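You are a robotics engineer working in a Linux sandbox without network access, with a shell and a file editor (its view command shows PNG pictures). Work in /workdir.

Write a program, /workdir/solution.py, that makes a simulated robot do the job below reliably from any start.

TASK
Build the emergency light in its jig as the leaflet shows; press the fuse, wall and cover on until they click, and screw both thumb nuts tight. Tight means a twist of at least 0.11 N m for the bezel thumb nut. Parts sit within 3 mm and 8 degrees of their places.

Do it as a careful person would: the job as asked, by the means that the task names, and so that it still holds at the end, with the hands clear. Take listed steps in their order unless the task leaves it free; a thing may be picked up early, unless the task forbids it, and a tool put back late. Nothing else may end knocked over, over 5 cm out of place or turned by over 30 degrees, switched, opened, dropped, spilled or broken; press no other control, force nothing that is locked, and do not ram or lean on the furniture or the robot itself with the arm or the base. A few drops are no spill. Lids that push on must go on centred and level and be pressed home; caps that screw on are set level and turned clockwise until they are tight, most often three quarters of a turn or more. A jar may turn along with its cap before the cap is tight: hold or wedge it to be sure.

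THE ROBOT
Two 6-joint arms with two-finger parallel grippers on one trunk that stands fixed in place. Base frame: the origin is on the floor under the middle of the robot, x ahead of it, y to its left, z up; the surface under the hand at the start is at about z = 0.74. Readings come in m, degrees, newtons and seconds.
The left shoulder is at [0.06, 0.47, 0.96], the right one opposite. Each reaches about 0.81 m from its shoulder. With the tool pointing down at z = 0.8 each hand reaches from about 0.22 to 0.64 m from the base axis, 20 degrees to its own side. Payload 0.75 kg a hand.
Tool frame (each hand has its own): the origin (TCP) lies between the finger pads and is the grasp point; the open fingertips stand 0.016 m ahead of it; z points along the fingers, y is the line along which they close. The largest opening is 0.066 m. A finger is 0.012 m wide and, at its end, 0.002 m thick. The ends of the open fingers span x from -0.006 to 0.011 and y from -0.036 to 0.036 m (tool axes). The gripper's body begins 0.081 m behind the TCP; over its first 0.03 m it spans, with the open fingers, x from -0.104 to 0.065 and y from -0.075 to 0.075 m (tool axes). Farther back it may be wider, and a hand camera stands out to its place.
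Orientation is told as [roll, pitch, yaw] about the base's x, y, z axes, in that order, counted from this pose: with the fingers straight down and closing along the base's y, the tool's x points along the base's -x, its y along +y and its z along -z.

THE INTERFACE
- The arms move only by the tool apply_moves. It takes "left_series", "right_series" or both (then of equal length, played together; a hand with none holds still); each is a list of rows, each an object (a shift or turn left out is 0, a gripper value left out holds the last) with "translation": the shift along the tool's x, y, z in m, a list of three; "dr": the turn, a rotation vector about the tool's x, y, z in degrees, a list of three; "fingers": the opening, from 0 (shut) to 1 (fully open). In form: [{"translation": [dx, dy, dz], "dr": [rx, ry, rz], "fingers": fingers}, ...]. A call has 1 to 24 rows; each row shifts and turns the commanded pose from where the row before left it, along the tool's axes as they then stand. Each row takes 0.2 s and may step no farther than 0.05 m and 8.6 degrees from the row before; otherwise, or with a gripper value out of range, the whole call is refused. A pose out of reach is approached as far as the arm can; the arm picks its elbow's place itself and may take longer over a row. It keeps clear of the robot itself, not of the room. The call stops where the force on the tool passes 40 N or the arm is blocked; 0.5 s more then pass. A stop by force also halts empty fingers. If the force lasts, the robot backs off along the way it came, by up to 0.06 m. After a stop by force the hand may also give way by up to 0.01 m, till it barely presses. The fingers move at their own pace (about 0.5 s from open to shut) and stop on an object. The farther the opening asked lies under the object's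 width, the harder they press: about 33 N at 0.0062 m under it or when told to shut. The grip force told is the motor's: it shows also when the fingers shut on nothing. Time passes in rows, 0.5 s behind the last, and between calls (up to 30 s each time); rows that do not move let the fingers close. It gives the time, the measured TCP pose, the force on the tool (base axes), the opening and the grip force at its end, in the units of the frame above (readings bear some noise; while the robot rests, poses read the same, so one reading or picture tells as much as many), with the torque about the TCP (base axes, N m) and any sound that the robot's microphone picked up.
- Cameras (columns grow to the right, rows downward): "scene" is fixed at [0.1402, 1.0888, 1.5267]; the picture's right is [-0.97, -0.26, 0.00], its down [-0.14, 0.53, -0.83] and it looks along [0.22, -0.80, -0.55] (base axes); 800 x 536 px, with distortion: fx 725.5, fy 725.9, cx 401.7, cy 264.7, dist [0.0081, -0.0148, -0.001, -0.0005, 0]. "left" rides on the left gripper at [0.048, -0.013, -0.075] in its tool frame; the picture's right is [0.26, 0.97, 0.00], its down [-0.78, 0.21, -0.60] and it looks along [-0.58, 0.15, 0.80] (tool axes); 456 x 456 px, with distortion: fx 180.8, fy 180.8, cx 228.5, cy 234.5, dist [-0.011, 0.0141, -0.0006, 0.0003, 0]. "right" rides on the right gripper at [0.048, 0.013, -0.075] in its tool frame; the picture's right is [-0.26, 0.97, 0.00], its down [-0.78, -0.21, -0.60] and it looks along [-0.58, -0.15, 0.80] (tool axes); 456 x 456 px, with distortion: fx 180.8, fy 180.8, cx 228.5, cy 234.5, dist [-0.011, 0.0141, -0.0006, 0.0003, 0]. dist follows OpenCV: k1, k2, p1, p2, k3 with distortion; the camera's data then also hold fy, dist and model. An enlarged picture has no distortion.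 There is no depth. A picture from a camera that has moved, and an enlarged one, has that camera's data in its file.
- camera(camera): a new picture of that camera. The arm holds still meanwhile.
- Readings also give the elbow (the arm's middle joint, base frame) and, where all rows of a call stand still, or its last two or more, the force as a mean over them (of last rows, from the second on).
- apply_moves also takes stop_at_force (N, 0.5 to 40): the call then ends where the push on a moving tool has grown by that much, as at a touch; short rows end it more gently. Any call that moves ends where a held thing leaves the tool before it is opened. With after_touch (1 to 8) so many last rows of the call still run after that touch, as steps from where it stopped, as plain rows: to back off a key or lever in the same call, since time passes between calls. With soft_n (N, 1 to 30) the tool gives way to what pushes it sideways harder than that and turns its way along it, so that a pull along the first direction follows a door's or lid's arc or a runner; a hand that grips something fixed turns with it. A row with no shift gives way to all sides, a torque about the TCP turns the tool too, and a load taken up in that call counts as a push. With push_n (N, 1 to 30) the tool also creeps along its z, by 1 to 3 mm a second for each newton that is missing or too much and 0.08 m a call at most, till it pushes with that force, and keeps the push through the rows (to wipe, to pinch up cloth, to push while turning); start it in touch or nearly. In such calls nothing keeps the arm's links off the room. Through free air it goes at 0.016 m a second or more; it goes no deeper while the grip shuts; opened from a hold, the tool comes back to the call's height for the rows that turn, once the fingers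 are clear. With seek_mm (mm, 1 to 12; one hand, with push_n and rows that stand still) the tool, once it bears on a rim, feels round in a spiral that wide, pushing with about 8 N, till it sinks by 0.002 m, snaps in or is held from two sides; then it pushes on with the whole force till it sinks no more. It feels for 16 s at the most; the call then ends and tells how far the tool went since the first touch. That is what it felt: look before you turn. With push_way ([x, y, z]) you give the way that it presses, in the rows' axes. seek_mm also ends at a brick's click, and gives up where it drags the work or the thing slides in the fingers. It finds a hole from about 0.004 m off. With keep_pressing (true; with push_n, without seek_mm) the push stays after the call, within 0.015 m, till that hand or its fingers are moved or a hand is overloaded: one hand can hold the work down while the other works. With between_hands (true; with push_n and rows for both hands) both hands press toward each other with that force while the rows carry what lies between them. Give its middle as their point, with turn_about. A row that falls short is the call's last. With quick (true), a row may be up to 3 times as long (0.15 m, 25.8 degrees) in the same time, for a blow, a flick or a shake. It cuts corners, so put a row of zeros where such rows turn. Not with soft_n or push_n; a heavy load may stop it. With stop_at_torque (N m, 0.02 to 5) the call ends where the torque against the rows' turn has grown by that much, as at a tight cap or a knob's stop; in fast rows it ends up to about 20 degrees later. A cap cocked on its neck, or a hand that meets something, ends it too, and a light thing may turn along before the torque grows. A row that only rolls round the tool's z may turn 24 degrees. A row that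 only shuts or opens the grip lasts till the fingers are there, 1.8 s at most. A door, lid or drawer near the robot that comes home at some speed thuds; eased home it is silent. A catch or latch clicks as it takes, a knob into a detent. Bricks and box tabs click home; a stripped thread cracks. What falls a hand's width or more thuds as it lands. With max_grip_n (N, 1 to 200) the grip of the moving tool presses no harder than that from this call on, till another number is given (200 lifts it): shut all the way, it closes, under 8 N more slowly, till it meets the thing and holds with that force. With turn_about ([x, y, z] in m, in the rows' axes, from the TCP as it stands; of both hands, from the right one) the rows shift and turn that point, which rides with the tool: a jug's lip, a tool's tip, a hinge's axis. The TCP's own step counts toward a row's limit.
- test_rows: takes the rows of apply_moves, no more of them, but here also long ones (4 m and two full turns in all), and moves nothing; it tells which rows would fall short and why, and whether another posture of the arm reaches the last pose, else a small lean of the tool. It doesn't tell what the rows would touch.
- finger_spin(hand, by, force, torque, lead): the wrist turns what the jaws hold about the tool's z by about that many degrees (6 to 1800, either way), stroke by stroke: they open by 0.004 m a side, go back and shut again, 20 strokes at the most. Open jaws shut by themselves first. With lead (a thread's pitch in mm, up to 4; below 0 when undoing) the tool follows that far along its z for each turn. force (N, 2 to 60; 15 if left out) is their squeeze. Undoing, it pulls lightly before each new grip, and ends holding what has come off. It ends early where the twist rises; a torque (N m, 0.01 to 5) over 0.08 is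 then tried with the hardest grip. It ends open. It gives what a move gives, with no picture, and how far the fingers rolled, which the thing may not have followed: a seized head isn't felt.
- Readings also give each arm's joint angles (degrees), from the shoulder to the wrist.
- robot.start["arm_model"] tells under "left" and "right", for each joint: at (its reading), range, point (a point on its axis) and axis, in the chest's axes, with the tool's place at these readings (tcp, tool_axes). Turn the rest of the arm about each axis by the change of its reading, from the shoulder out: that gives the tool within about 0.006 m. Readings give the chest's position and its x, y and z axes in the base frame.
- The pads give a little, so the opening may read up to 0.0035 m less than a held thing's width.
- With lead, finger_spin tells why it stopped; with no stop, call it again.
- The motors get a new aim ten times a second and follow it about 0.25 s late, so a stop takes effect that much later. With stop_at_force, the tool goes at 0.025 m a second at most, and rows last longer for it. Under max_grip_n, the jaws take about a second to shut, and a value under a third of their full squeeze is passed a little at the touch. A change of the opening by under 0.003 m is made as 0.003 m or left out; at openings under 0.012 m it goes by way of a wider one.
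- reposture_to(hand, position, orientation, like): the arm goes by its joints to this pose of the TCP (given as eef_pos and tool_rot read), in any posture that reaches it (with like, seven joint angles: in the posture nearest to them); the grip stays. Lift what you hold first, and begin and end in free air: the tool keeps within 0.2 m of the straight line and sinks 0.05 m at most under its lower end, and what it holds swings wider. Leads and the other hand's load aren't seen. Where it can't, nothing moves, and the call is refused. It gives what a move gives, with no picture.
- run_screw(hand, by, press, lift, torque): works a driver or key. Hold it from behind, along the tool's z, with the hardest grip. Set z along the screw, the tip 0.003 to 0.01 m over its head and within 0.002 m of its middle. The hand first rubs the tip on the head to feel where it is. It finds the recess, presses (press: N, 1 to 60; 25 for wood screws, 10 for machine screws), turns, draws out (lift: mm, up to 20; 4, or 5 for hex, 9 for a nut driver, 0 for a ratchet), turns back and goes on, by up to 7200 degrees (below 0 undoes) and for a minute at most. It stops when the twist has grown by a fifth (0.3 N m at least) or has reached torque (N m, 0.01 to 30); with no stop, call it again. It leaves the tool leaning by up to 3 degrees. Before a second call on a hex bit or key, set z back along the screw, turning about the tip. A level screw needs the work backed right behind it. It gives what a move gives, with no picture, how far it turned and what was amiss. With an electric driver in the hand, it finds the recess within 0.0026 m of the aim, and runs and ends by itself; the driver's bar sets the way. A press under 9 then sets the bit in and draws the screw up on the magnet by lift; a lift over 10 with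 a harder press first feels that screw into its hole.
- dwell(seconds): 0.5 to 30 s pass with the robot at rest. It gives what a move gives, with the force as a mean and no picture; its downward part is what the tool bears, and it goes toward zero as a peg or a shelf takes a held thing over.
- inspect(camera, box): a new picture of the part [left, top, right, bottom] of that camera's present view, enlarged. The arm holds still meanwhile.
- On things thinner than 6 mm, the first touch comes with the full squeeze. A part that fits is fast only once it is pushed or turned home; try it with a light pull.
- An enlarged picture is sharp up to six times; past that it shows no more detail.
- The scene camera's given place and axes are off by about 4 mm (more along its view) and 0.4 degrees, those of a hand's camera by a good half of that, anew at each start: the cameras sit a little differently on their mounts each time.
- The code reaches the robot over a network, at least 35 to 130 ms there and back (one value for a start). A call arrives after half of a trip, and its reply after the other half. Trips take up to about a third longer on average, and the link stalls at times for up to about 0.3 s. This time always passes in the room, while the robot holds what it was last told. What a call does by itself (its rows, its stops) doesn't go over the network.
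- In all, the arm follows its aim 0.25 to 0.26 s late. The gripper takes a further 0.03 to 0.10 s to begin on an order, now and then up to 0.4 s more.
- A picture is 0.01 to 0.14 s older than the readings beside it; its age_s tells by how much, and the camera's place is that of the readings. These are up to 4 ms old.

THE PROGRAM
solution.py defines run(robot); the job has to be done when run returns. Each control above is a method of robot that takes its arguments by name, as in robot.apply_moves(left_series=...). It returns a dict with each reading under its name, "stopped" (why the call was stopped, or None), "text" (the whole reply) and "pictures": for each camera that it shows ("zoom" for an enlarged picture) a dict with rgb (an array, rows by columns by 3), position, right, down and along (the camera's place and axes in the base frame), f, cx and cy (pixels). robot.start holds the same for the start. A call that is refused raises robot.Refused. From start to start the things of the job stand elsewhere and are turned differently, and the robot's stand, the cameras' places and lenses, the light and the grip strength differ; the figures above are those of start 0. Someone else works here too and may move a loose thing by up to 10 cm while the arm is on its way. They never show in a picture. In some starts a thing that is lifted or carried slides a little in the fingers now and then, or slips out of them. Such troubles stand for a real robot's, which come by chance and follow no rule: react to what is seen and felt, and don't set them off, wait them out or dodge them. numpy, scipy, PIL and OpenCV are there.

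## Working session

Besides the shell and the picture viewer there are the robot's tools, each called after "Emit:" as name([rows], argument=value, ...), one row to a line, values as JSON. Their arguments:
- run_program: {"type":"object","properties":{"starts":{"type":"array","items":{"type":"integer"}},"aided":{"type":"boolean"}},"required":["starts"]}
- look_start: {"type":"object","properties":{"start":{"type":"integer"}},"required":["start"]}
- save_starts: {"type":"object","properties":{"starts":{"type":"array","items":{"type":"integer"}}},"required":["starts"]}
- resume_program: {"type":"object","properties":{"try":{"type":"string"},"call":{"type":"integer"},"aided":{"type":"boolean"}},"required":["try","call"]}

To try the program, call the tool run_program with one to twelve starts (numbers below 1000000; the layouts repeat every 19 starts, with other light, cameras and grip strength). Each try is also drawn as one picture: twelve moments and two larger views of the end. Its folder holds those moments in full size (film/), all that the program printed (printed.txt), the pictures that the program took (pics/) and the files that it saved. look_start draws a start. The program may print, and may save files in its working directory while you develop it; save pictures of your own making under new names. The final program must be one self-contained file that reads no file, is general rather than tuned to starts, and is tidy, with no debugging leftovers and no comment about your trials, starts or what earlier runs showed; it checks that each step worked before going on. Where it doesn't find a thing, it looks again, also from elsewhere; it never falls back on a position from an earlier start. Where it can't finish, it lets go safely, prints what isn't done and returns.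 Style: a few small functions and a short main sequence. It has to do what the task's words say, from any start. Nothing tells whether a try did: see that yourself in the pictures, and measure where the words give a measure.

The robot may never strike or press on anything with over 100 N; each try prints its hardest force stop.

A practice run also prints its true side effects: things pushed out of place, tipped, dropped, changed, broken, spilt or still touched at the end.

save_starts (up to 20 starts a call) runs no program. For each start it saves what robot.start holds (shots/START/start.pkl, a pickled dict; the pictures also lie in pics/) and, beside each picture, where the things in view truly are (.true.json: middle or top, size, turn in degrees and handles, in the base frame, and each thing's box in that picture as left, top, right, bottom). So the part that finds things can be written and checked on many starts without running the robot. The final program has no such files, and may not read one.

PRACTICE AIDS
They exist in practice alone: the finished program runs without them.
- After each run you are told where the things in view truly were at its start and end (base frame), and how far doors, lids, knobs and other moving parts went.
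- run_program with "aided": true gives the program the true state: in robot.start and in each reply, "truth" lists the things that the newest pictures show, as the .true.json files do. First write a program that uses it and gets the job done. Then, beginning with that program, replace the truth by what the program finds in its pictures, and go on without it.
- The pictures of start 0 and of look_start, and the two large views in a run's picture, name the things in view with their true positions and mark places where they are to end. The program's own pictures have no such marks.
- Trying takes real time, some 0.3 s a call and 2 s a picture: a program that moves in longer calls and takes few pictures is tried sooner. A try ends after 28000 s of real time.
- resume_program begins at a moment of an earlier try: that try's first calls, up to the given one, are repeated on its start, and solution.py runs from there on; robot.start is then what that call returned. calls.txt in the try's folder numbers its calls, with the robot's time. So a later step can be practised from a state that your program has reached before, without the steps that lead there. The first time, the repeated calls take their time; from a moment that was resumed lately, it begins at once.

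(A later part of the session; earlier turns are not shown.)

```bash
cd /workdir; ls -la . src dev runs; ls -la runs/006_start1 runs/006_start4 | head -50
```

```text
.:
total 48
drwxr-xr-x  8 agent agent 4096 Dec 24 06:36 .
drwxr-xr-x 22 root  root  4096 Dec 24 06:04 ..
drwxr-xr-x  2 agent agent 4096 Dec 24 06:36 dev
drwxr-xr-x  2 agent agent 4096 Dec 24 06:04 pics
drwxr-xr-x 13 agent agent 4096 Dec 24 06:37 runs
drwxr-xr-x 21 agent agent 4096 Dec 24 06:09 shots
-rw-r--r--  1 agent agent 9098 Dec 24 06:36 solution.py
drwxr-xr-x  2 agent agent 4096 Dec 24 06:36 src
drwxr-xr-x  3 agent agent 4096 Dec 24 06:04 start0

dev:
total 131184
drwxr-xr-x 2 agent agent      4096 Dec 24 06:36 .
drwxr-xr-x 8 agent agent      4096 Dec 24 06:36 ..
-rw-r--r-- 1 agent agent      1386 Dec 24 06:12 base0.py
-rw-r--r-- 1 agent agent       979 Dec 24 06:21 base1.py
-rw-r--r-- 1 agent agent      3351 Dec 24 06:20 bundle.py
-rw-r--r-- 1 agent agent      3624 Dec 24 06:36 exp1.py
-rw-r--r-- 1 agent agent 134202674 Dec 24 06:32 handobs.pkl
-rw-r--r-- 1 agent agent      1540 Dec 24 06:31 handobs.py
-rw-r--r-- 1 agent agent      2114 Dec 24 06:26 jigs.py
-rw-r--r-- 1 agent agent     49024 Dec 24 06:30 layouts.pkl
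-rw-r--r-- 1 agent agent      3027 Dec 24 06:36 lib.py
-rw-r--r-- 1 agent agent       529 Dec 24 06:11 mont.py
-rw-r--r-- 1 agent agent      4948 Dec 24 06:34 params.pkl
-rw-r--r-- 1 agent agent      1014 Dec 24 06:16 partviews.py
-rw-r--r-- 1 agent agent      8252 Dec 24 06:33 pm.py
-rw-r--r-- 1 agent agent      1210 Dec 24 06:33 refine.py
-rw-r--r-- 1 agent agent       496 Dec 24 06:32 t1.py

runs:
total 52
drwxr-xr-x 13 agent agent 4096 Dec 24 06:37 .
drwxr-xr-x  8 agent agent 4096 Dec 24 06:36 ..
drwxr-xr-x  4 agent agent 4096 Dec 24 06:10 002_start11
drwxr-xr-x  4 agent agent 4096 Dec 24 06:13 003_start11
drwxr-xr-x  4 agent agent 4096 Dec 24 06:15 004_start10
drwxr-xr-x  4 agent agent 4096 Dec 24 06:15 004_start13
drwxr-xr-x  4 agent agent 4096 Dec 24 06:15 004_start15
drwxr-xr-x  4 agent agent 4096 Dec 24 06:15 004_start17
drwxr-xr-x  4 agent agent 4096 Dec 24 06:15 004_start2
drwxr-xr-x  4 agent agent 4096 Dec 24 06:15 004_start7
drwxr-xr-x  4 agent agent 4096 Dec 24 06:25 005_start2
drwxr-xr-x  4 agent agent 4096 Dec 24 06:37 006_start1
drwxr-xr-x  4 agent agent 4096 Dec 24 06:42 006_start4

src:
total 28
drwxr-xr-x 2 agent agent 4096 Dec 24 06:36 .
drwxr-xr-x 8 agent agent 4096 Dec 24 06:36 ..
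-rw-r--r-- 1 agent agent 3489 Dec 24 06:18 a_geom.py
-rw-r--r-- 1 agent agent 3583 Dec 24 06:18 b_vision.py
-rw-r--r-- 1 agent agent 4783 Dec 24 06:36 c_parts.py
-rw-r--r-- 1 agent agent 1985 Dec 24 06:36 d_chain.py
runs/006_start1:
total 28
drwxr-xr-x  4 agent agent 4096 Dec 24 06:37 .
drwxr-xr-x 13 agent agent 4096 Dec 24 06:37 ..
drwxr-xr-x  2 agent agent 4096 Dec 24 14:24 .link
drwxr-xr-x  2 agent agent 4096 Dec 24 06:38 pics
-rw-r--r--  1 agent agent    0 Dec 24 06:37 printed.txt
-rw-r--r--  1 agent agent 9098 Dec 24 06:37 solution.py

runs/006_start4:
total 53936
drwxr-xr-x  4 agent agent     4096 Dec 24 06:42 .
drwxr-xr-x 13 agent agent     4096 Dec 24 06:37 ..
-rw-r--r--  1 agent agent     6164 Jan  1  1970 calls.txt
-rw-r--r--  1 agent agent 53838535 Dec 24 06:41 data.pkl
drwxr-xr-x  2 agent agent     4096 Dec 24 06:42 film
-rw-r--r--  1 agent agent  1347472 Jan  1  1970 film.png
drwxr-xr-x  2 agent agent     4096 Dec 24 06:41 pics
-rw-r--r--  1 agent agent        0 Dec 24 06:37 printed.txt
-rw-r--r--  1 agent agent     9098 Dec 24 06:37 solution.py
```

```bash
cd /workdir; cat src/a_geom.py src/b_vision.py
```

```text
import cv2
import numpy as np
from scipy.spatial.transform import Rotation


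# ---------------------------------------------------------------- poses (4 x 4, mm and degrees)

def pose(x=0., y=0., z=0., yaw=0., rot=None):
    T = np.eye(4)
    T[:3, :3] = Rotation.from_euler('z', yaw, degrees=True).as_matrix() if rot is None else rot
    T[:3, 3] = x, y, z
    return T


def twist(v):
    """The pose of a shift v[:3] and a rotation vector v[3:]."""
    return pose(*v[:3], rot=Rotation.from_rotvec(v[3:], degrees=True).as_matrix())


def untwist(T):
    return np.r_[T[:3, 3], Rotation.from_matrix(T[:3, :3]).as_rotvec(degrees=True)]


def moved(T, points):
    return np.asarray(points, float) @ T[:3, :3].T + T[:3, 3]


def yaw_of(T):
    return np.degrees(np.arctan2(T[1, 0], T[0, 0]))


def wrap(angle):
    return (angle + 180) % 360 - 180


def unit(v):
    return v / (np.linalg.norm(v, axis=-1, keepdims=True) + 1e-12)


inv, norm = np.linalg.inv, np.linalg.norm


# ---------------------------------------------------------------- shapes

def rect(w, d, r=0., r_right=None):
    """A counter-clockwise outline with rounded corners."""
    if not r and not r_right:
        return np.array([[w, d], [-w, d], [-w, -d], [w, -d]]) / 2
    r_right = r if r_right is None else r_right
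    points = []
    for k, (sx, sy, q) in enumerate([(1, 1, r_right), (-1, 1, r), (-1, -1, r), (1, -1, r_right)]):
        a = np.radians(90 * k + np.linspace(0, 90, 10 if q else 1))
        points.append(np.c_[sx * (w / 2 - q) + q * np.cos(a), sy * (d / 2 - q) + q * np.sin(a)])
    return np.vstack(points)


def disc(d, n=36):
    a = np.arange(n) * 2 * np.pi / n
    return np.c_[np.cos(a), np.sin(a)] * d / 2


class Shape:
    """Triangles that hide things, and edges with the normals of the faces on both sides."""

    def __init__(self, tris, edges, normals):
        self.tris, self.edges, self.normals = tris, edges, normals

    def __add__(self, other):
        return Shape(*(np.concatenate(p) for p in zip(vars(self).values(), vars(other).values())))

    def at(self, T):
        return Shape(moved(T, self.tris), moved(T, self.edges), self.normals @ T[:3, :3].T)

    def hiding_only(self):
        return Shape(self.tris, self.edges[:0], self.normals[:0])


NOTHING = Shape(np.zeros((0, 3, 3)), np.zeros((0, 2, 3)), np.zeros((0, 2, 3)))


def loft(rings, x=0., y=0.):
    """The surface through (outline, height) rings; an outline of None closes it."""
    full = next(o for o, _ in rings if o is not None)
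    V = np.array([np.c_[(0 * full + full.mean(0) if o is None else o) + (x, y), z + np.zeros(len(full))]
                  for o, z in rings])
    W = np.roll(V, -1, 1)
    N = unit(np.cross(W[1:] - V[:-1], V[1:] - W[:-1]))
    padded = np.pad(N, ((1, 1), (0, 0), (0, 0)))
    tris = np.r_[np.stack([V[:-1], W[:-1], W[1:]], 2), np.stack([V[:-1], W[1:], V[1:]], 2)]
    edges = np.r_[np.stack([V, W], 2), np.stack([W[:-1], W[1:]], 2)]
    normals = np.r_[np.stack([padded[:-1], padded[1:]], 2), np.stack([N, np.roll(N, -1, 1)], 2)]
    return Shape(tris.reshape(-1, 3, 3), edges.reshape(-1, 2, 3), normals.reshape(-1, 2, 3))


def block(outline, z0, z1, x=0., y=0.):
    return loft([(None, z0), (outline, z0), (outline, z1), (None, z1)], x, y)


def tube(outer, inner, z0, z1, x=0., y=0.):
    return loft([(outer, z0), (outer, z1), (inner, z1), (inner, z0)], x, y)


def lathe(profile, x=0., y=0.):
    return loft([(disc(d) if d else None, z) for d, z in profile], x, y)


# ---------------------------------------------------------------- fitting shapes to pictures

class View:
    """An enlarged picture and the pose of its camera."""

    def __init__(self, picture, camera):
        self.rgb, self.camera = picture['rgb'], camera
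        self.f, self.centre = picture['f'], np.array([picture['cx'], picture['cy']])
        self.size = np.array(self.rgb.shape[1::-1])
        tone = np.log(self.rgb.astype(np.float32) + 25)
        self.tone = cv2.GaussianBlur(tone, (0, 0), 0.8)

    def pixels(self, P):
        return P[..., :2] / np.maximum(P[..., 2:], 1) * self.f + self.centre


def hidden(P, tris):
    """Which points (camera axes) lie behind the triangles."""
    a, b, c = tris.transpose(1, 0, 2)
    volume = np.einsum('ij,ij->i', a, np.cross(b, c))
    front = volume < -1e-6
    dual = np.stack([np.cross(b, c), np.cross(c, a), np.cross(a, b)])[:, front] / volume[front, None]
    u, v, w = dual.astype(np.float32) @ P.T.astype(np.float32)
    return ((u >= 0) & (v >= 0) & (w >= 0) & (u + v + w > 1 + 0.5 / norm(P, axis=1))).any(0)


def edge_points(view, shape, T, others=NOTHING, most=700):
    """Points on the edges that the camera sees of the shape at T (camera axes), with their directions."""
    seen = shape.at(T)
    facing = np.einsum('ijk,ik->ij', seen.normals, seen.edges.mean(1)) < 0
    sharp = np.einsum('ij,ij->i', seen.normals[:, 0], seen.normals[:, 1]) < 0.9
    keep = (facing[:, 0] != facing[:, 1]) | (sharp & facing.any(1))
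    keep = np.flatnonzero(keep & (seen.edges[..., 2].min(1) > 5))
    length = norm(np.diff(view.pixels(seen.edges[keep]), axis=1)[:, 0], axis=1)
    ends = np.cumsum(length)
    marks = np.arange(2, length.sum(), max(4, length.sum() / 6000))
    k = np.searchsorted(ends, marks)
    edges = shape.edges[keep[k]]
    way = edges[:, 1] - edges[:, 0]
    P = edges[:, 1] - way * ((ends[k] - marks) / length[k])[:, None]
    uv = view.pixels(moved(T, P))
    k = np.flatnonzero(((uv > 4) & (uv < view.size - 5)).all(1))
    k = k[::1 + len(k) // (3 * most)]
    k = k[~hidden(moved(T, P[k]), np.r_[seen.tris, others.tris])]
    return P[k], unit(way[k])


def project_edges(view, T, P, way):
    uv = view.pixels(moved(T, P))
    along = unit(view.pixels(moved(T, P + 0.1 * way)) - uv)
    return uv, np.c_[-along[:, 1], along[:, 0]]


def edge_candidates(view, uv, normal, reach):
    """Offsets along each normal at which the picture has an edge, and how clear that edge is (0 to 1)."""
    steps = np.arange(-reach - 2, reach + 3.)
    across = uv[:, None] + normal[:, None] * steps[:, None]
    along = np.c_[normal[:, 1], -normal[:, 0]][:, None]
    profile = sum(cv2.remap(view.tone, (across + s * along).astype(np.float32), None, cv2.INTER_LINEAR,
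                            borderMode=cv2.BORDER_REPLICATE) for s in (-3, -1.5, 0, 1.5, 3)) / 5
    slope = norm(profile[:, 2:] - profile[:, :-2], axis=2)
    before, here, after = slope[:, :-2], slope[:, 1:-1], slope[:, 2:]
    peak = (here > before) & (here >= after)
    offset = steps[2:-2] + peak * 0.5 * (before - after) / np.minimum(before - 2 * here + after, -1e-9)
    floor = np.maximum(3 * np.percentile(slope, 25), 0.15 * slope.max(1, keepdims=True))
    return offset, peak * here ** 3 / (here ** 3 + floor ** 3 + 1e-12)


def edge_jacobian(view, T, P, normal):
    """How far each edge point moves along its normal with a twist of the shape about its origin."""
    Q = moved(T, P)
    g = np.c_[normal, -(normal * Q[:, :2]).sum(1) / Q[:, 2]] * view.f / Q[:, 2:] @ T[:3, :3]
    return np.c_[g, np.radians(np.cross(P, g))]
```

```bash
cd /workdir; cat src/c_parts.py src/d_chain.py dev/exp1.py dev/lib.py
```

```text
# ---------------------------------------------------------------- the parts (origin in the middle of the foot)

FACING_FRONT = twist([0, 0, 0, 90, 0, 0])


def body(grown=0.):
    return rect(138 + 2 * grown, 77 + 2 * grown, 30 + grown, 19.8 + grown)


def pocket(w, d, z0, z1, x=0., y=0., wall=2., lead=1.):
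    """A socket with a lead-in; round where d is None."""
    ring = (lambda g: disc(w + 2 * g)) if d is None else (lambda g: rect(w + 2 * g, d + 2 * g))
    return loft([(ring(wall), z0), (ring(wall), z1), (ring(lead), z1), (ring(0), z1 - lead), (ring(0), z0)], x, y)


def nest(w, d, h):
    return tube(disc(w + 2.4), disc(w), 0, h) if d is None else tube(rect(w + 2.4, d + 2.4), rect(w, d), 0, h)


def both_ends(make, x):
    return make(-x) + make(x)


def jig_shape():
    rim = loft([(body(5.8), 12), (body(5.8), 17.3), (body(1.8), 17.3), (body(0.4), 15.9), (body(0.4), 12)])
    return block(rect(174, 110.6, 7.5), 1.7, 12) + rim + block(rect(70, 8.7), 12, 12.1, 0, -50.7)


def chassis_shape():
    lip = loft([(body(-3.9), 6), (body(-3.9), 9.3), (body(-5.1), 10.5), (body(-5.4), 10.5), (body(-5.4), 6)])
    tower = tube(rect(40.4, 36, 17.99, 0), rect(34, 29.6, 14.79, 0), 6, 30, -28.15)
    return (block(body(), 0, 6) + lip + tower
            + pocket(14.7, 8.7, 6, 16.1, -22.9, 25.5) + pocket(14.7, 8.7, 6, 16.1, -22.9, -25.5)
            + pocket(28.6, 28.6, 6, 15.1, 11.05, 14.05) + pocket(34.7, 6.6, 6, 14, 12.05, -18.95)
            + pocket(16.65, None, 6, 15.1, 48.1, 14.05) + pocket(13.6, 11.6, 6, 15, 50.1, -14.95))


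def wall_shape():
    def path(g):
        o, w, d = body(g), 69 + g, 38.5 + g
        notch = np.array([-14.01, -14, 14, 14.01])
        return np.vstack([o[:30], np.c_[28 + notch, [-d] * 4], o[30:], np.c_[[w] * 4, notch]])
    top = np.full(48, 55.5)
    top[[31, 32, 45, 46]] = 21.7
    return loft([(path(0), 0), (path(0), top), (path(-3.4), top), (path(-3.4), 0)])


def cover_shape():
    post = [(11.5, 6), (11.5, 66.6), (4.8, 66.6), (4.8, 82), (2.8, 83), (0, 83)]
    rim = loft([(rect(90, 50.2), 6), (rect(90, 50.2), 19.6), (rect(86.6, 46.6), 19.6), (rect(84.7, 44.7), 18.6),
                (rect(84.7, 44.7), 15.8), (None, 15.8)])
    return block(body(-3.9), 0, 4) + block(body(), 4, 6) + rim + both_ends(lambda x: lathe(post, x), 56)


def contact_shape():
    hook = block(rect(8, 2), 14, 26, 0, -14).hiding_only()
    return block(rect(13.7, 7.8), 0, 38) + block(rect(8, 9), 25.6, 26, 0, -8.5) + hook


def relay_shape():
    pins = [(-8, 0, 0.8, 6.3), (0, 0, 0.8, 6.3), (8.5, 0, 6.3, 0.8), (0, 8.4, 6.3, 0.8), (0, -8.4, 6.3, 0.8)]
    return sum((block(rect(w, d), 25, 37, x, y).hiding_only() for x, y, w, d in pins), block(rect(27.9, 27.2), 0, 24.8))


def board_shape():
    can = [(5.6, 0.3), (5.6, 6.2), (0, 6.2)]
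    return (block(rect(34, 5.9), 0, 8) + block(rect(34, 1.6), 8, 26, 0, 0.5) + block(rect(10.5, 5.5), 12.2, 22.3, -8.4, -3)
            + (lathe(can, 4, 20.9) + lathe(can, 11.5, 20.9)).at(FACING_FRONT))


def panel_shape(z, face, back):
    insert = lathe([(face, 3.7), (face, 5.9), (0, 5.9)], 0, z) + lathe([(0, -12.1), (back, -12.1), (back, -3.7)], 0, z)
    return (block(rect(27.4, 3.1), 0, 34) + block(rect(33.9, 1.6), 0, 29, 0, 2.9) + block(rect(33.9, 1.6), 0, 29, 0, -2.9)
            + insert.at(FACING_FRONT))


def sink_shape():
    return block(rect(84, 44), 0, 16) + both_ends(lambda x: pocket(24.7, None, 16, 20, x, wall=1.05), 20.5)


def lens_shape():
    """Clear: it hides nothing, and its bosses show through."""
    solid = block(rect(84, 43.7), 5, 13.4) + both_ends(lambda x: lathe([(32, 0), (0, 0)], x), 20.5)
    return Shape(solid.tris[:0], solid.edges, solid.normals)


def bezel_shape():
    def ear(x):
        return block(rect(19, 19.8), 8.2, 11.8, np.sign(x) * 55.5) + lathe([(6.2, 11.81), (0, 11.81)], x)
    return loft([(rect(91.8, 51.8), 0), (rect(91.8, 51.8), 12), (rect(76, 36), 12), (rect(76, 36), 8)]) + both_ends(ear, 56)


SHAPES = {
    'jig': jig_shape(), 'chassis': chassis_shape(), 'wall': wall_shape(), 'cover': cover_shape(),
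    'contact': contact_shape(), 'relay': relay_shape(), 'board': board_shape(),
    'fuse': block(rect(12.8, 10.7), 0, 22.3) + block(rect(12.8, 10.7), 22.3, 23.8),
    'capacitor': lathe([(0, 0), (16, 0), (16, 25.2), (14.4, 26), (12.1, 26), (12.1, 26.05), (0, 26.05)]),
    'switch': panel_shape(17.4, 22.7, 18.1), 'socket': panel_shape(15.2, 14.1, 9.3),
    'sink': sink_shape(), 'lens': lens_shape(), 'bezel': bezel_shape(),
    'led': lathe([(0, 0), (24, 0), (24, 14), (23, 14.5), (15.7, 14.5), (15.7, 16), (0, 16)]),
    'cup': lathe([(35.2, 0), (37.1, 13.7), (39.1, 24), (35.5, 24), (30.6, 14), (29.7, 0)]),
    'nut': lathe([(0, 0), (8.9, 0), (8.9, 8.1), (17.8, 8.1), (17.8, 18.9), (15.6, 20), (5.6, 20), (5.6, 8)]),
}


# ---------------------------------------------------------------- the arms

DOWN = np.diag([-1., 1., -1.])
WRIST, REACH = 199.7, 598.


def tool(x, y, z, yaw=0., lean=0.):
    """A tool pose; a positive lean tips the fingers away from the hand's camera."""
    return pose(x, y, z, rot=Rotation.from_euler('yz', [-lean, yaw], degrees=True).as_matrix() @ DOWN)


class Chain:
    """An arm's kinematics, from its model."""

    def __init__(self, model, chest):
        used = [k for k, axis in enumerate(model['axis']) if any(axis)]
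        self.used, self.at = used, np.array(model['at'])[used]
        self.axes, self.points = unit(np.array(model['axis'])[used]), (np.array(model['point'])[used] + chest) * 1000
        self.limits = np.array(model['range'])[used]
        axes = Rotation.from_matrix(np.transpose(model['tool_axes'])).as_matrix()
        self.tcp = pose(*(np.add(model['tcp'], chest) * 1000), rot=axes)
        self.shoulder = self.points[1]

    def forward(self, q):
        """The tool's pose, and its twist (tool axes) for a degree of each joint."""
        T, axes, points = np.eye(4), [], []
        for R, axis, point in zip(Rotation.from_rotvec(self.axes * (q - self.at)[:, None], degrees=True).as_matrix(),
                                  self.axes, self.points):
            axes.append(T[:3, :3] @ axis)
            points.append(moved(T, point))
            T = T @ pose(*(point - R @ point), rot=R)
        T = T @ self.tcp
        return T, np.c_[np.radians(np.cross(axes, T[:3, 3] - points)) @ T[:3, :3], axes @ T[:3, :3]].T

    def inverse(self, goal, q):
        for _ in range(30):
            T, J = self.forward(q)
            step = np.linalg.solve(J.T @ J + 1e-4 * np.eye(6), J.T @ untwist(inv(T) @ goal))
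            q = q + step * min(1, 20 / (abs(step).max() + 1e-9))
            if abs(step).max() < 1e-3:
                break
        return q

    def stretch(self, T):
        return norm(moved(T, [0, 0, -WRIST]) - self.shoulder)
import pickle,time
class Arm:
    def __init__(s,robot,h):
        s.robot=robot;s.h=h;s.ch=Chain(robot.start['arm_model'][h],robot.start['chest position']);s.upd(robot.start);s.cmd=s.read.copy();s.qc=s.q.copy();s.log=[]
        c=robot.start['pictures'][h];s.mount=inv(s.read)@pose(*(c['position']*1000),rot=Rotation.from_matrix(np.c_[c['right'],c['down'],c['along']]).as_matrix());s.c=c
    def upd(s,r):
        s.r=r;s.read=pose(*np.multiply(r[s.h+'_eef_pos'],1000),rot=Rotation.from_euler('xyz',r[s.h+'_tool_rot'],degrees=True).as_matrix()@DOWN)
        s.q=np.array(r[s.h+'_joint angles'])[s.ch.used]
    def play(s,poses,tag='',g=None,**k):
        rows=[]
        for T in poses:
            v=untwist(inv(s.cmd)@T);rows.append({'translation':(v[:3]/1000).tolist(),'dr':v[3:].tolist()});s.cmd=T
        if g is not None: rows[0]['fingers']=g
        for i in range(0,len(rows),24):
            r=s.robot.apply_moves(**{s.h+'_series':rows[i:i+24]},**k);s.upd(r)
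            if 'reach' in r['text'] or r['stopped']: print(tag,r['text'][:300])
        s.qc=s.ch.inverse(s.cmd,s.q)
        s.log.append((tag,s.cmd,s.qc,s.read,s.q,s.ch.inverse(s.read,s.q),r[s.h+'_ft_force'],r[s.h+'_moment'],r['clock']))
    def go(s,T,yaw,tag='',**k):
        q0=s.ch.inverse(s.cmd,s.q)
        az=np.degrees(np.arctan2(T[1,3]-s.ch.shoulder[1],T[0,3]-s.ch.shoulder[0]));sg=-1 if s.h=='left' else 1
        q1=s.ch.inverse(T,np.array([sg*az,30,80,0,70,sg*(az-yaw)]))
        n=1
        while True:
            Ts=[s.ch.forward(q0+(q1-q0)*t)[0] for t in np.linspace(0,1,n+1)];Ts[0]=s.cmd;Ts[-1]=T
            v=np.array([untwist(inv(a)@b) for a,b in zip(Ts,Ts[1:])])
            if norm(v[:,:3],axis=1).max()<45 and norm(v[:,3:],axis=1).max()<8.4: break
            n+=1
        s.play(Ts[1:],tag,**k)
    def shot(s,p,size):
        d=moved(inv(s.read@s.mount),p);u=d[:2]/d[2]*s.c['f']+[s.c['cx'],s.c['cy']];h=min(228,max(38,size/2*s.c['f']/d[2]+20));u=np.clip(u,h,456-h)
        return s.robot.inspect(camera=s.h,box=[int(u[0]-h),int(u[1]-h),int(u[0]+h),int(u[1]+h)])['pictures']['zoom']
def run(robot):
    rng=np.random.default_rng(1)
    A={h:Arm(robot,h) for h in('left','right')};tr={t['name']:t for t in robot.start['truth']}
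    W={k:pose(tr[n]['centre'][0]*1e3,tr[n]['centre'][1]*1e3,tr[n]['foot_top_z'][0]*1e3,tr[n]['yaw']) for k,n in[('chassis','light chassis'),('wall','housing wall'),('bezel','lens bezel')]}
    W['jig']=pose(W['chassis'][0,3]+130,W['chassis'][1,3]-325,740,-90)
    out=[];A['right'].go(tool(300,-330,1000),0)
    for h,names in(('left',['chassis','jig','wall','jig']),('right',['jig','bezel','jig'])):
        a=A[h];k=0
        while k<26:
            n=names[k*len(names)//26];p=W[n][:3,3]+[0,0,15]
            yaw=rng.uniform(-170,90)*(1 if h=='left' else -1);lean=rng.uniform(-25,30) if k%3 else 0
            T=tool(0,0,0,yaw,lean);z=rng.uniform(865,930)
            T[:3,3]=p-(T[:3,2]*(z-p[2])/-T[2,2])-T[:3,0]*rng.uniform(15,45);T[2,3]=z
            if a.ch.stretch(T)>592 or T[0,3]>540: continue
            a.go(T,yaw,'view');a.play([T],'rest');out.append((h,n,W[n],a.shot(p,200 if n=='jig' else 150),a.log[-1],a.log[-3] if k else None));k+=1
            if k in(3,10,20):
                for i in range(14):
                    v=np.r_[rng.normal(0,[3,3,3]),rng.normal(0,.4,3)]*rng.choice([.3,1])
                    a.play([T@twist(v)],'small')
                    if i%3==0: out.append((h,n,W[n],a.shot(p,200 if n=='jig' else 150),a.log[-1],a.log[-2]))
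        a.go(tool(300,330 if h=='left' else -330,1000),0)
    pickle.dump((out,robot.start,{h:A[h].log for h in A}),open('data.pkl','wb'))
import sys,glob,pickle,json,time
for f in ['a_geom','b_vision','c_parts','d_chain']: exec(open(f'/workdir/src/{f}.py').read())
from PIL import Image
np.set_printoptions(precision=2,suppress=True,linewidth=170)
def cam_of(c):
    R=np.c_[c['right'],c['down'],c['along']];u,_,vt=np.linalg.svd(R)
    return pose(*(np.array(c['position'])*1000),rot=u@vt)
def overlay(view,items,scale=1,gamma=0.7,crop=None,size=None):
    im=(255*(view.rgb/255.)**gamma).astype(np.uint8)
    pts=[]
    for it in items:
        shape,T=it[:2];others=it[2] if len(it)>2 else NOTHING
        P,w=edge_points(view,shape,T,others,most=3000);pts.append(view.pixels(moved(T,P)))
    o=np.zeros(2)
    if crop:
        lo,hi=pts[0].min(0),pts[0].max(0);c=(lo+hi)/2;h=max(hi-lo)/2*crop
        o=c-h;scale=size/(2*h)
        im=cv2.warpAffine(im,np.array([[scale,0,-o[0]*scale],[0,scale,-o[1]*scale]]),(size,size),flags=cv2.INTER_CUBIC)
    elif scale!=1: im=cv2.warpAffine(im,np.array([[scale,0,0],[0,scale,0.]]),tuple((view.size*scale).astype(int)),flags=cv2.INTER_CUBIC)
    im=np.ascontiguousarray(im)
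    for uv,col in zip(pts,[(255,0,255),(255,255,0),(0,255,255),(255,128,0)]*5):
        for u in (uv-o)*scale: cv2.circle(im,(int(u[0]*16),int(u[1]*16)),12,col,-1,cv2.LINE_AA,4)
    return im
def grid(ims,cols,out='/tmp/a.png'):
    ims=list(ims)
    while len(ims)%cols: ims.append(ims[0]*0)
    Image.fromarray(np.vstack([np.hstack(ims[i:i+cols]) for i in range(0,len(ims),cols)])).save(out)
def shift_search(view,shape,T,reach,others=NOTHING):
    P,w=edge_points(view,shape,T,others);uv,n=project_edges(view,T,P,w)
    gx=cv2.Sobel(view.tone,-1,1,0)/4;gy=cv2.Sobel(view.tone,-1,0,1)/4
    a=(gx*gx-gy*gy).sum(2);b=(2*gx*gy).sum(2);m=(gx*gx+gy*gy).sum(2);m=m+8*np.median(m)
    G=cv2.GaussianBlur(np.dstack([a/m,b/m]),(0,0),1.5)
    G=np.pad(G,((reach,reach),(reach,reach),(0,0)));S=0
    for (u,v),(nx,ny) in zip(np.round(uv).astype(int),n):
        S=S+G[v:v+2*reach+1,u:u+2*reach+1]@np.float32([nx*nx-ny*ny,2*nx*ny])
    j,i=np.unravel_index(S.argmax(),S.shape);d=np.array([i,j])-reach
    c=moved(T,P).mean(0);c2=c+np.r_[d*c[2]/view.f,0]
    ax=np.cross(unit(c),unit(c2))
    return twist(np.r_[0,0,0,np.degrees(ax)])@T,S.max()/len(P)
def ortho(view,T,origin,ex,ey,w,h,ppm):
    """picture of the plane through origin (part frame), w x h mm"""
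    X,Y=np.meshgrid(np.arange(-w/2,w/2,1/ppm),np.arange(h/2,-h/2,-1/ppm))
    P=np.array(origin)+X[...,None]*np.array(ex)+Y[...,None]*np.array(ey)
    im=cv2.remap((255*(view.rgb/255.)**0.7).astype(np.uint8),view.pixels(moved(T,P)).astype(np.float32),None,cv2.INTER_CUBIC)
    ov=im.copy();st=10 if w>70 else 5
    for x in range(-int(w/2/st)*st,int(w/2)+1,st):
        u=int((x+w/2)*ppm);cv2.line(ov,(u,0),(u,im.shape[0]),(0,0,255),1);cv2.putText(im,str(x),(u+2,10),0,0.35,(0,0,0))
    for y in range(-int(h/2/st)*st,int(h/2)+1,st):
        v=int((h/2-y)*ppm);cv2.line(ov,(0,v),(im.shape[1],v),(0,0,255),1);cv2.putText(im,str(y),(0,v-2),0,0.35,(0,0,0))
    return cv2.addWeighted(im,0.7,ov,0.3,0)
```

```bash
cd /workdir; ls runs/006_start1/pics | wc -l; ls -la --time-style=full-iso runs/006_start1/pics | tail -5; ls -la --time-style=full-iso runs/006_start4/pics | tail -3; head -20 runs/006_start4/calls.txt; nproc; free -m; ps aux | head -20
```

```text
34
-rw-r--r-- 1 agent agent 321907 1970-01-01 00:00:00.000000000 +0000 047_zoom.png
-rw-r--r-- 1 agent agent    195 1970-01-01 00:00:00.000000000 +0000 050_zoom.json
-rw-r--r-- 1 agent agent 298415 1970-01-01 00:00:00.000000000 +0000 050_zoom.png
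-rw-r--r-- 1 agent agent    198 1970-01-01 00:00:00.000000000 +0000 054_zoom.json
-rw-r--r-- 1 agent agent 294707 1970-01-01 00:00:00.000000000 +0000 054_zoom.png
-rw-r--r-- 1 agent agent 235620 1970-01-01 00:00:00.000000000 +0000 308_zoom.png
-rw-r--r-- 1 agent agent    199 1970-01-01 00:00:00.000000000 +0000 311_zoom.json
-rw-r--r-- 1 agent agent 243295 1970-01-01 00:00:00.000000000 +0000 311_zoom.png
1 1.8 s apply_moves
2 3.4 s apply_moves
3 4.2 s apply_moves
4 4.3 s inspect
5 7.7 s apply_moves
6 8.5 s apply_moves
7 8.6 s inspect
8 12.6 s apply_moves
9 13.4 s apply_moves
10 13.5 s inspect
11 14.3 s apply_moves
12 14.4 s inspect
13 15.2 s apply_moves
14 16.0 s apply_moves
15 16.9 s apply_moves
16 16.9 s inspect
17 17.8 s apply_moves
18 18.5 s apply_moves
19 19.4 s apply_moves
20 19.4 s inspect
2
               total        used        free      shared  buff/cache   available
Mem:            3984         347        3460          13         395        3637
Swap:              0           0           0
USER       PID %CPU %MEM    VSZ   RSS TTY      STAT START   TIME COMMAND
root         1  0.2  0.3  65132 12780 ?        S<Ll 06:04   1:11 /process_api --firecracker-init --addr 0.0.0.0:2024 --max-ws-buffer-size 32768 --block-local-connections --log-vsock-port 5002 --control-vsock-port 5001 --listen-vsock-port 2024 --tcp-readiness-only --auth-required
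root         2  0.0  0.0      0     0 ?        S    06:04   0:00 [kthreadd]
root         3  0.0  0.0      0     0 ?        S    06:04   0:00 [pool_workqueue_release]
root         4  0.0  0.0      0     0 ?        I<   06:04   0:00 [kworker/R-rcu_gp]
root         5  0.0  0.0      0     0 ?        I<   06:04   0:00 [kworker/R-sync_wq]
root         6  0.0  0.0      0     0 ?        I<   06:04   0:00 [kworker/R-kvfree_rcu_reclaim]
root         7  0.0  0.0      0     0 ?        I<   06:04   0:00 [kworker/R-slub_flushwq]
root         8  0.0  0.0      0     0 ?        I<   06:04   0:00 [kworker/R-netns]
root        10  0.0  0.0      0     0 ?        I<   06:04   0:00 [kworker/0:0H-kblockd]
root        13  0.0  0.0      0     0 ?        I<   06:04   0:00 [kworker/R-mm_percpu_wq]
root        14  0.0  0.0      0     0 ?        S    06:04   0:00 [ksoftirqd/0]
root        15  0.0  0.0      0     0 ?        R    06:04   0:00 [rcu_preempt]
root        16  0.0  0.0      0     0 ?        S    06:04   0:00 [rcu_exp_par_gp_kthread_worker/0]
root        17  0.0  0.0      0     0 ?        S    06:04   0:00 [rcu_exp_gp_kthread_worker]
root        18  0.0  0.0      0     0 ?        S    06:04   0:00 [migration/0]
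root        19  0.0  0.0      0     0 ?        I<   06:04   0:00 [kworker/R-vmap_drain]
root        20  0.0  0.0      0     0 ?        I<   06:04   0:00 [kworker/R-vmap_drain_helpers]
root        21  0.0  0.0      0     0 ?        S    06:04   0:00 [cpuhp/0]
root        22  0.0  0.0      0     0 ?        S    06:04   0:00 [cpuhp/1]
```

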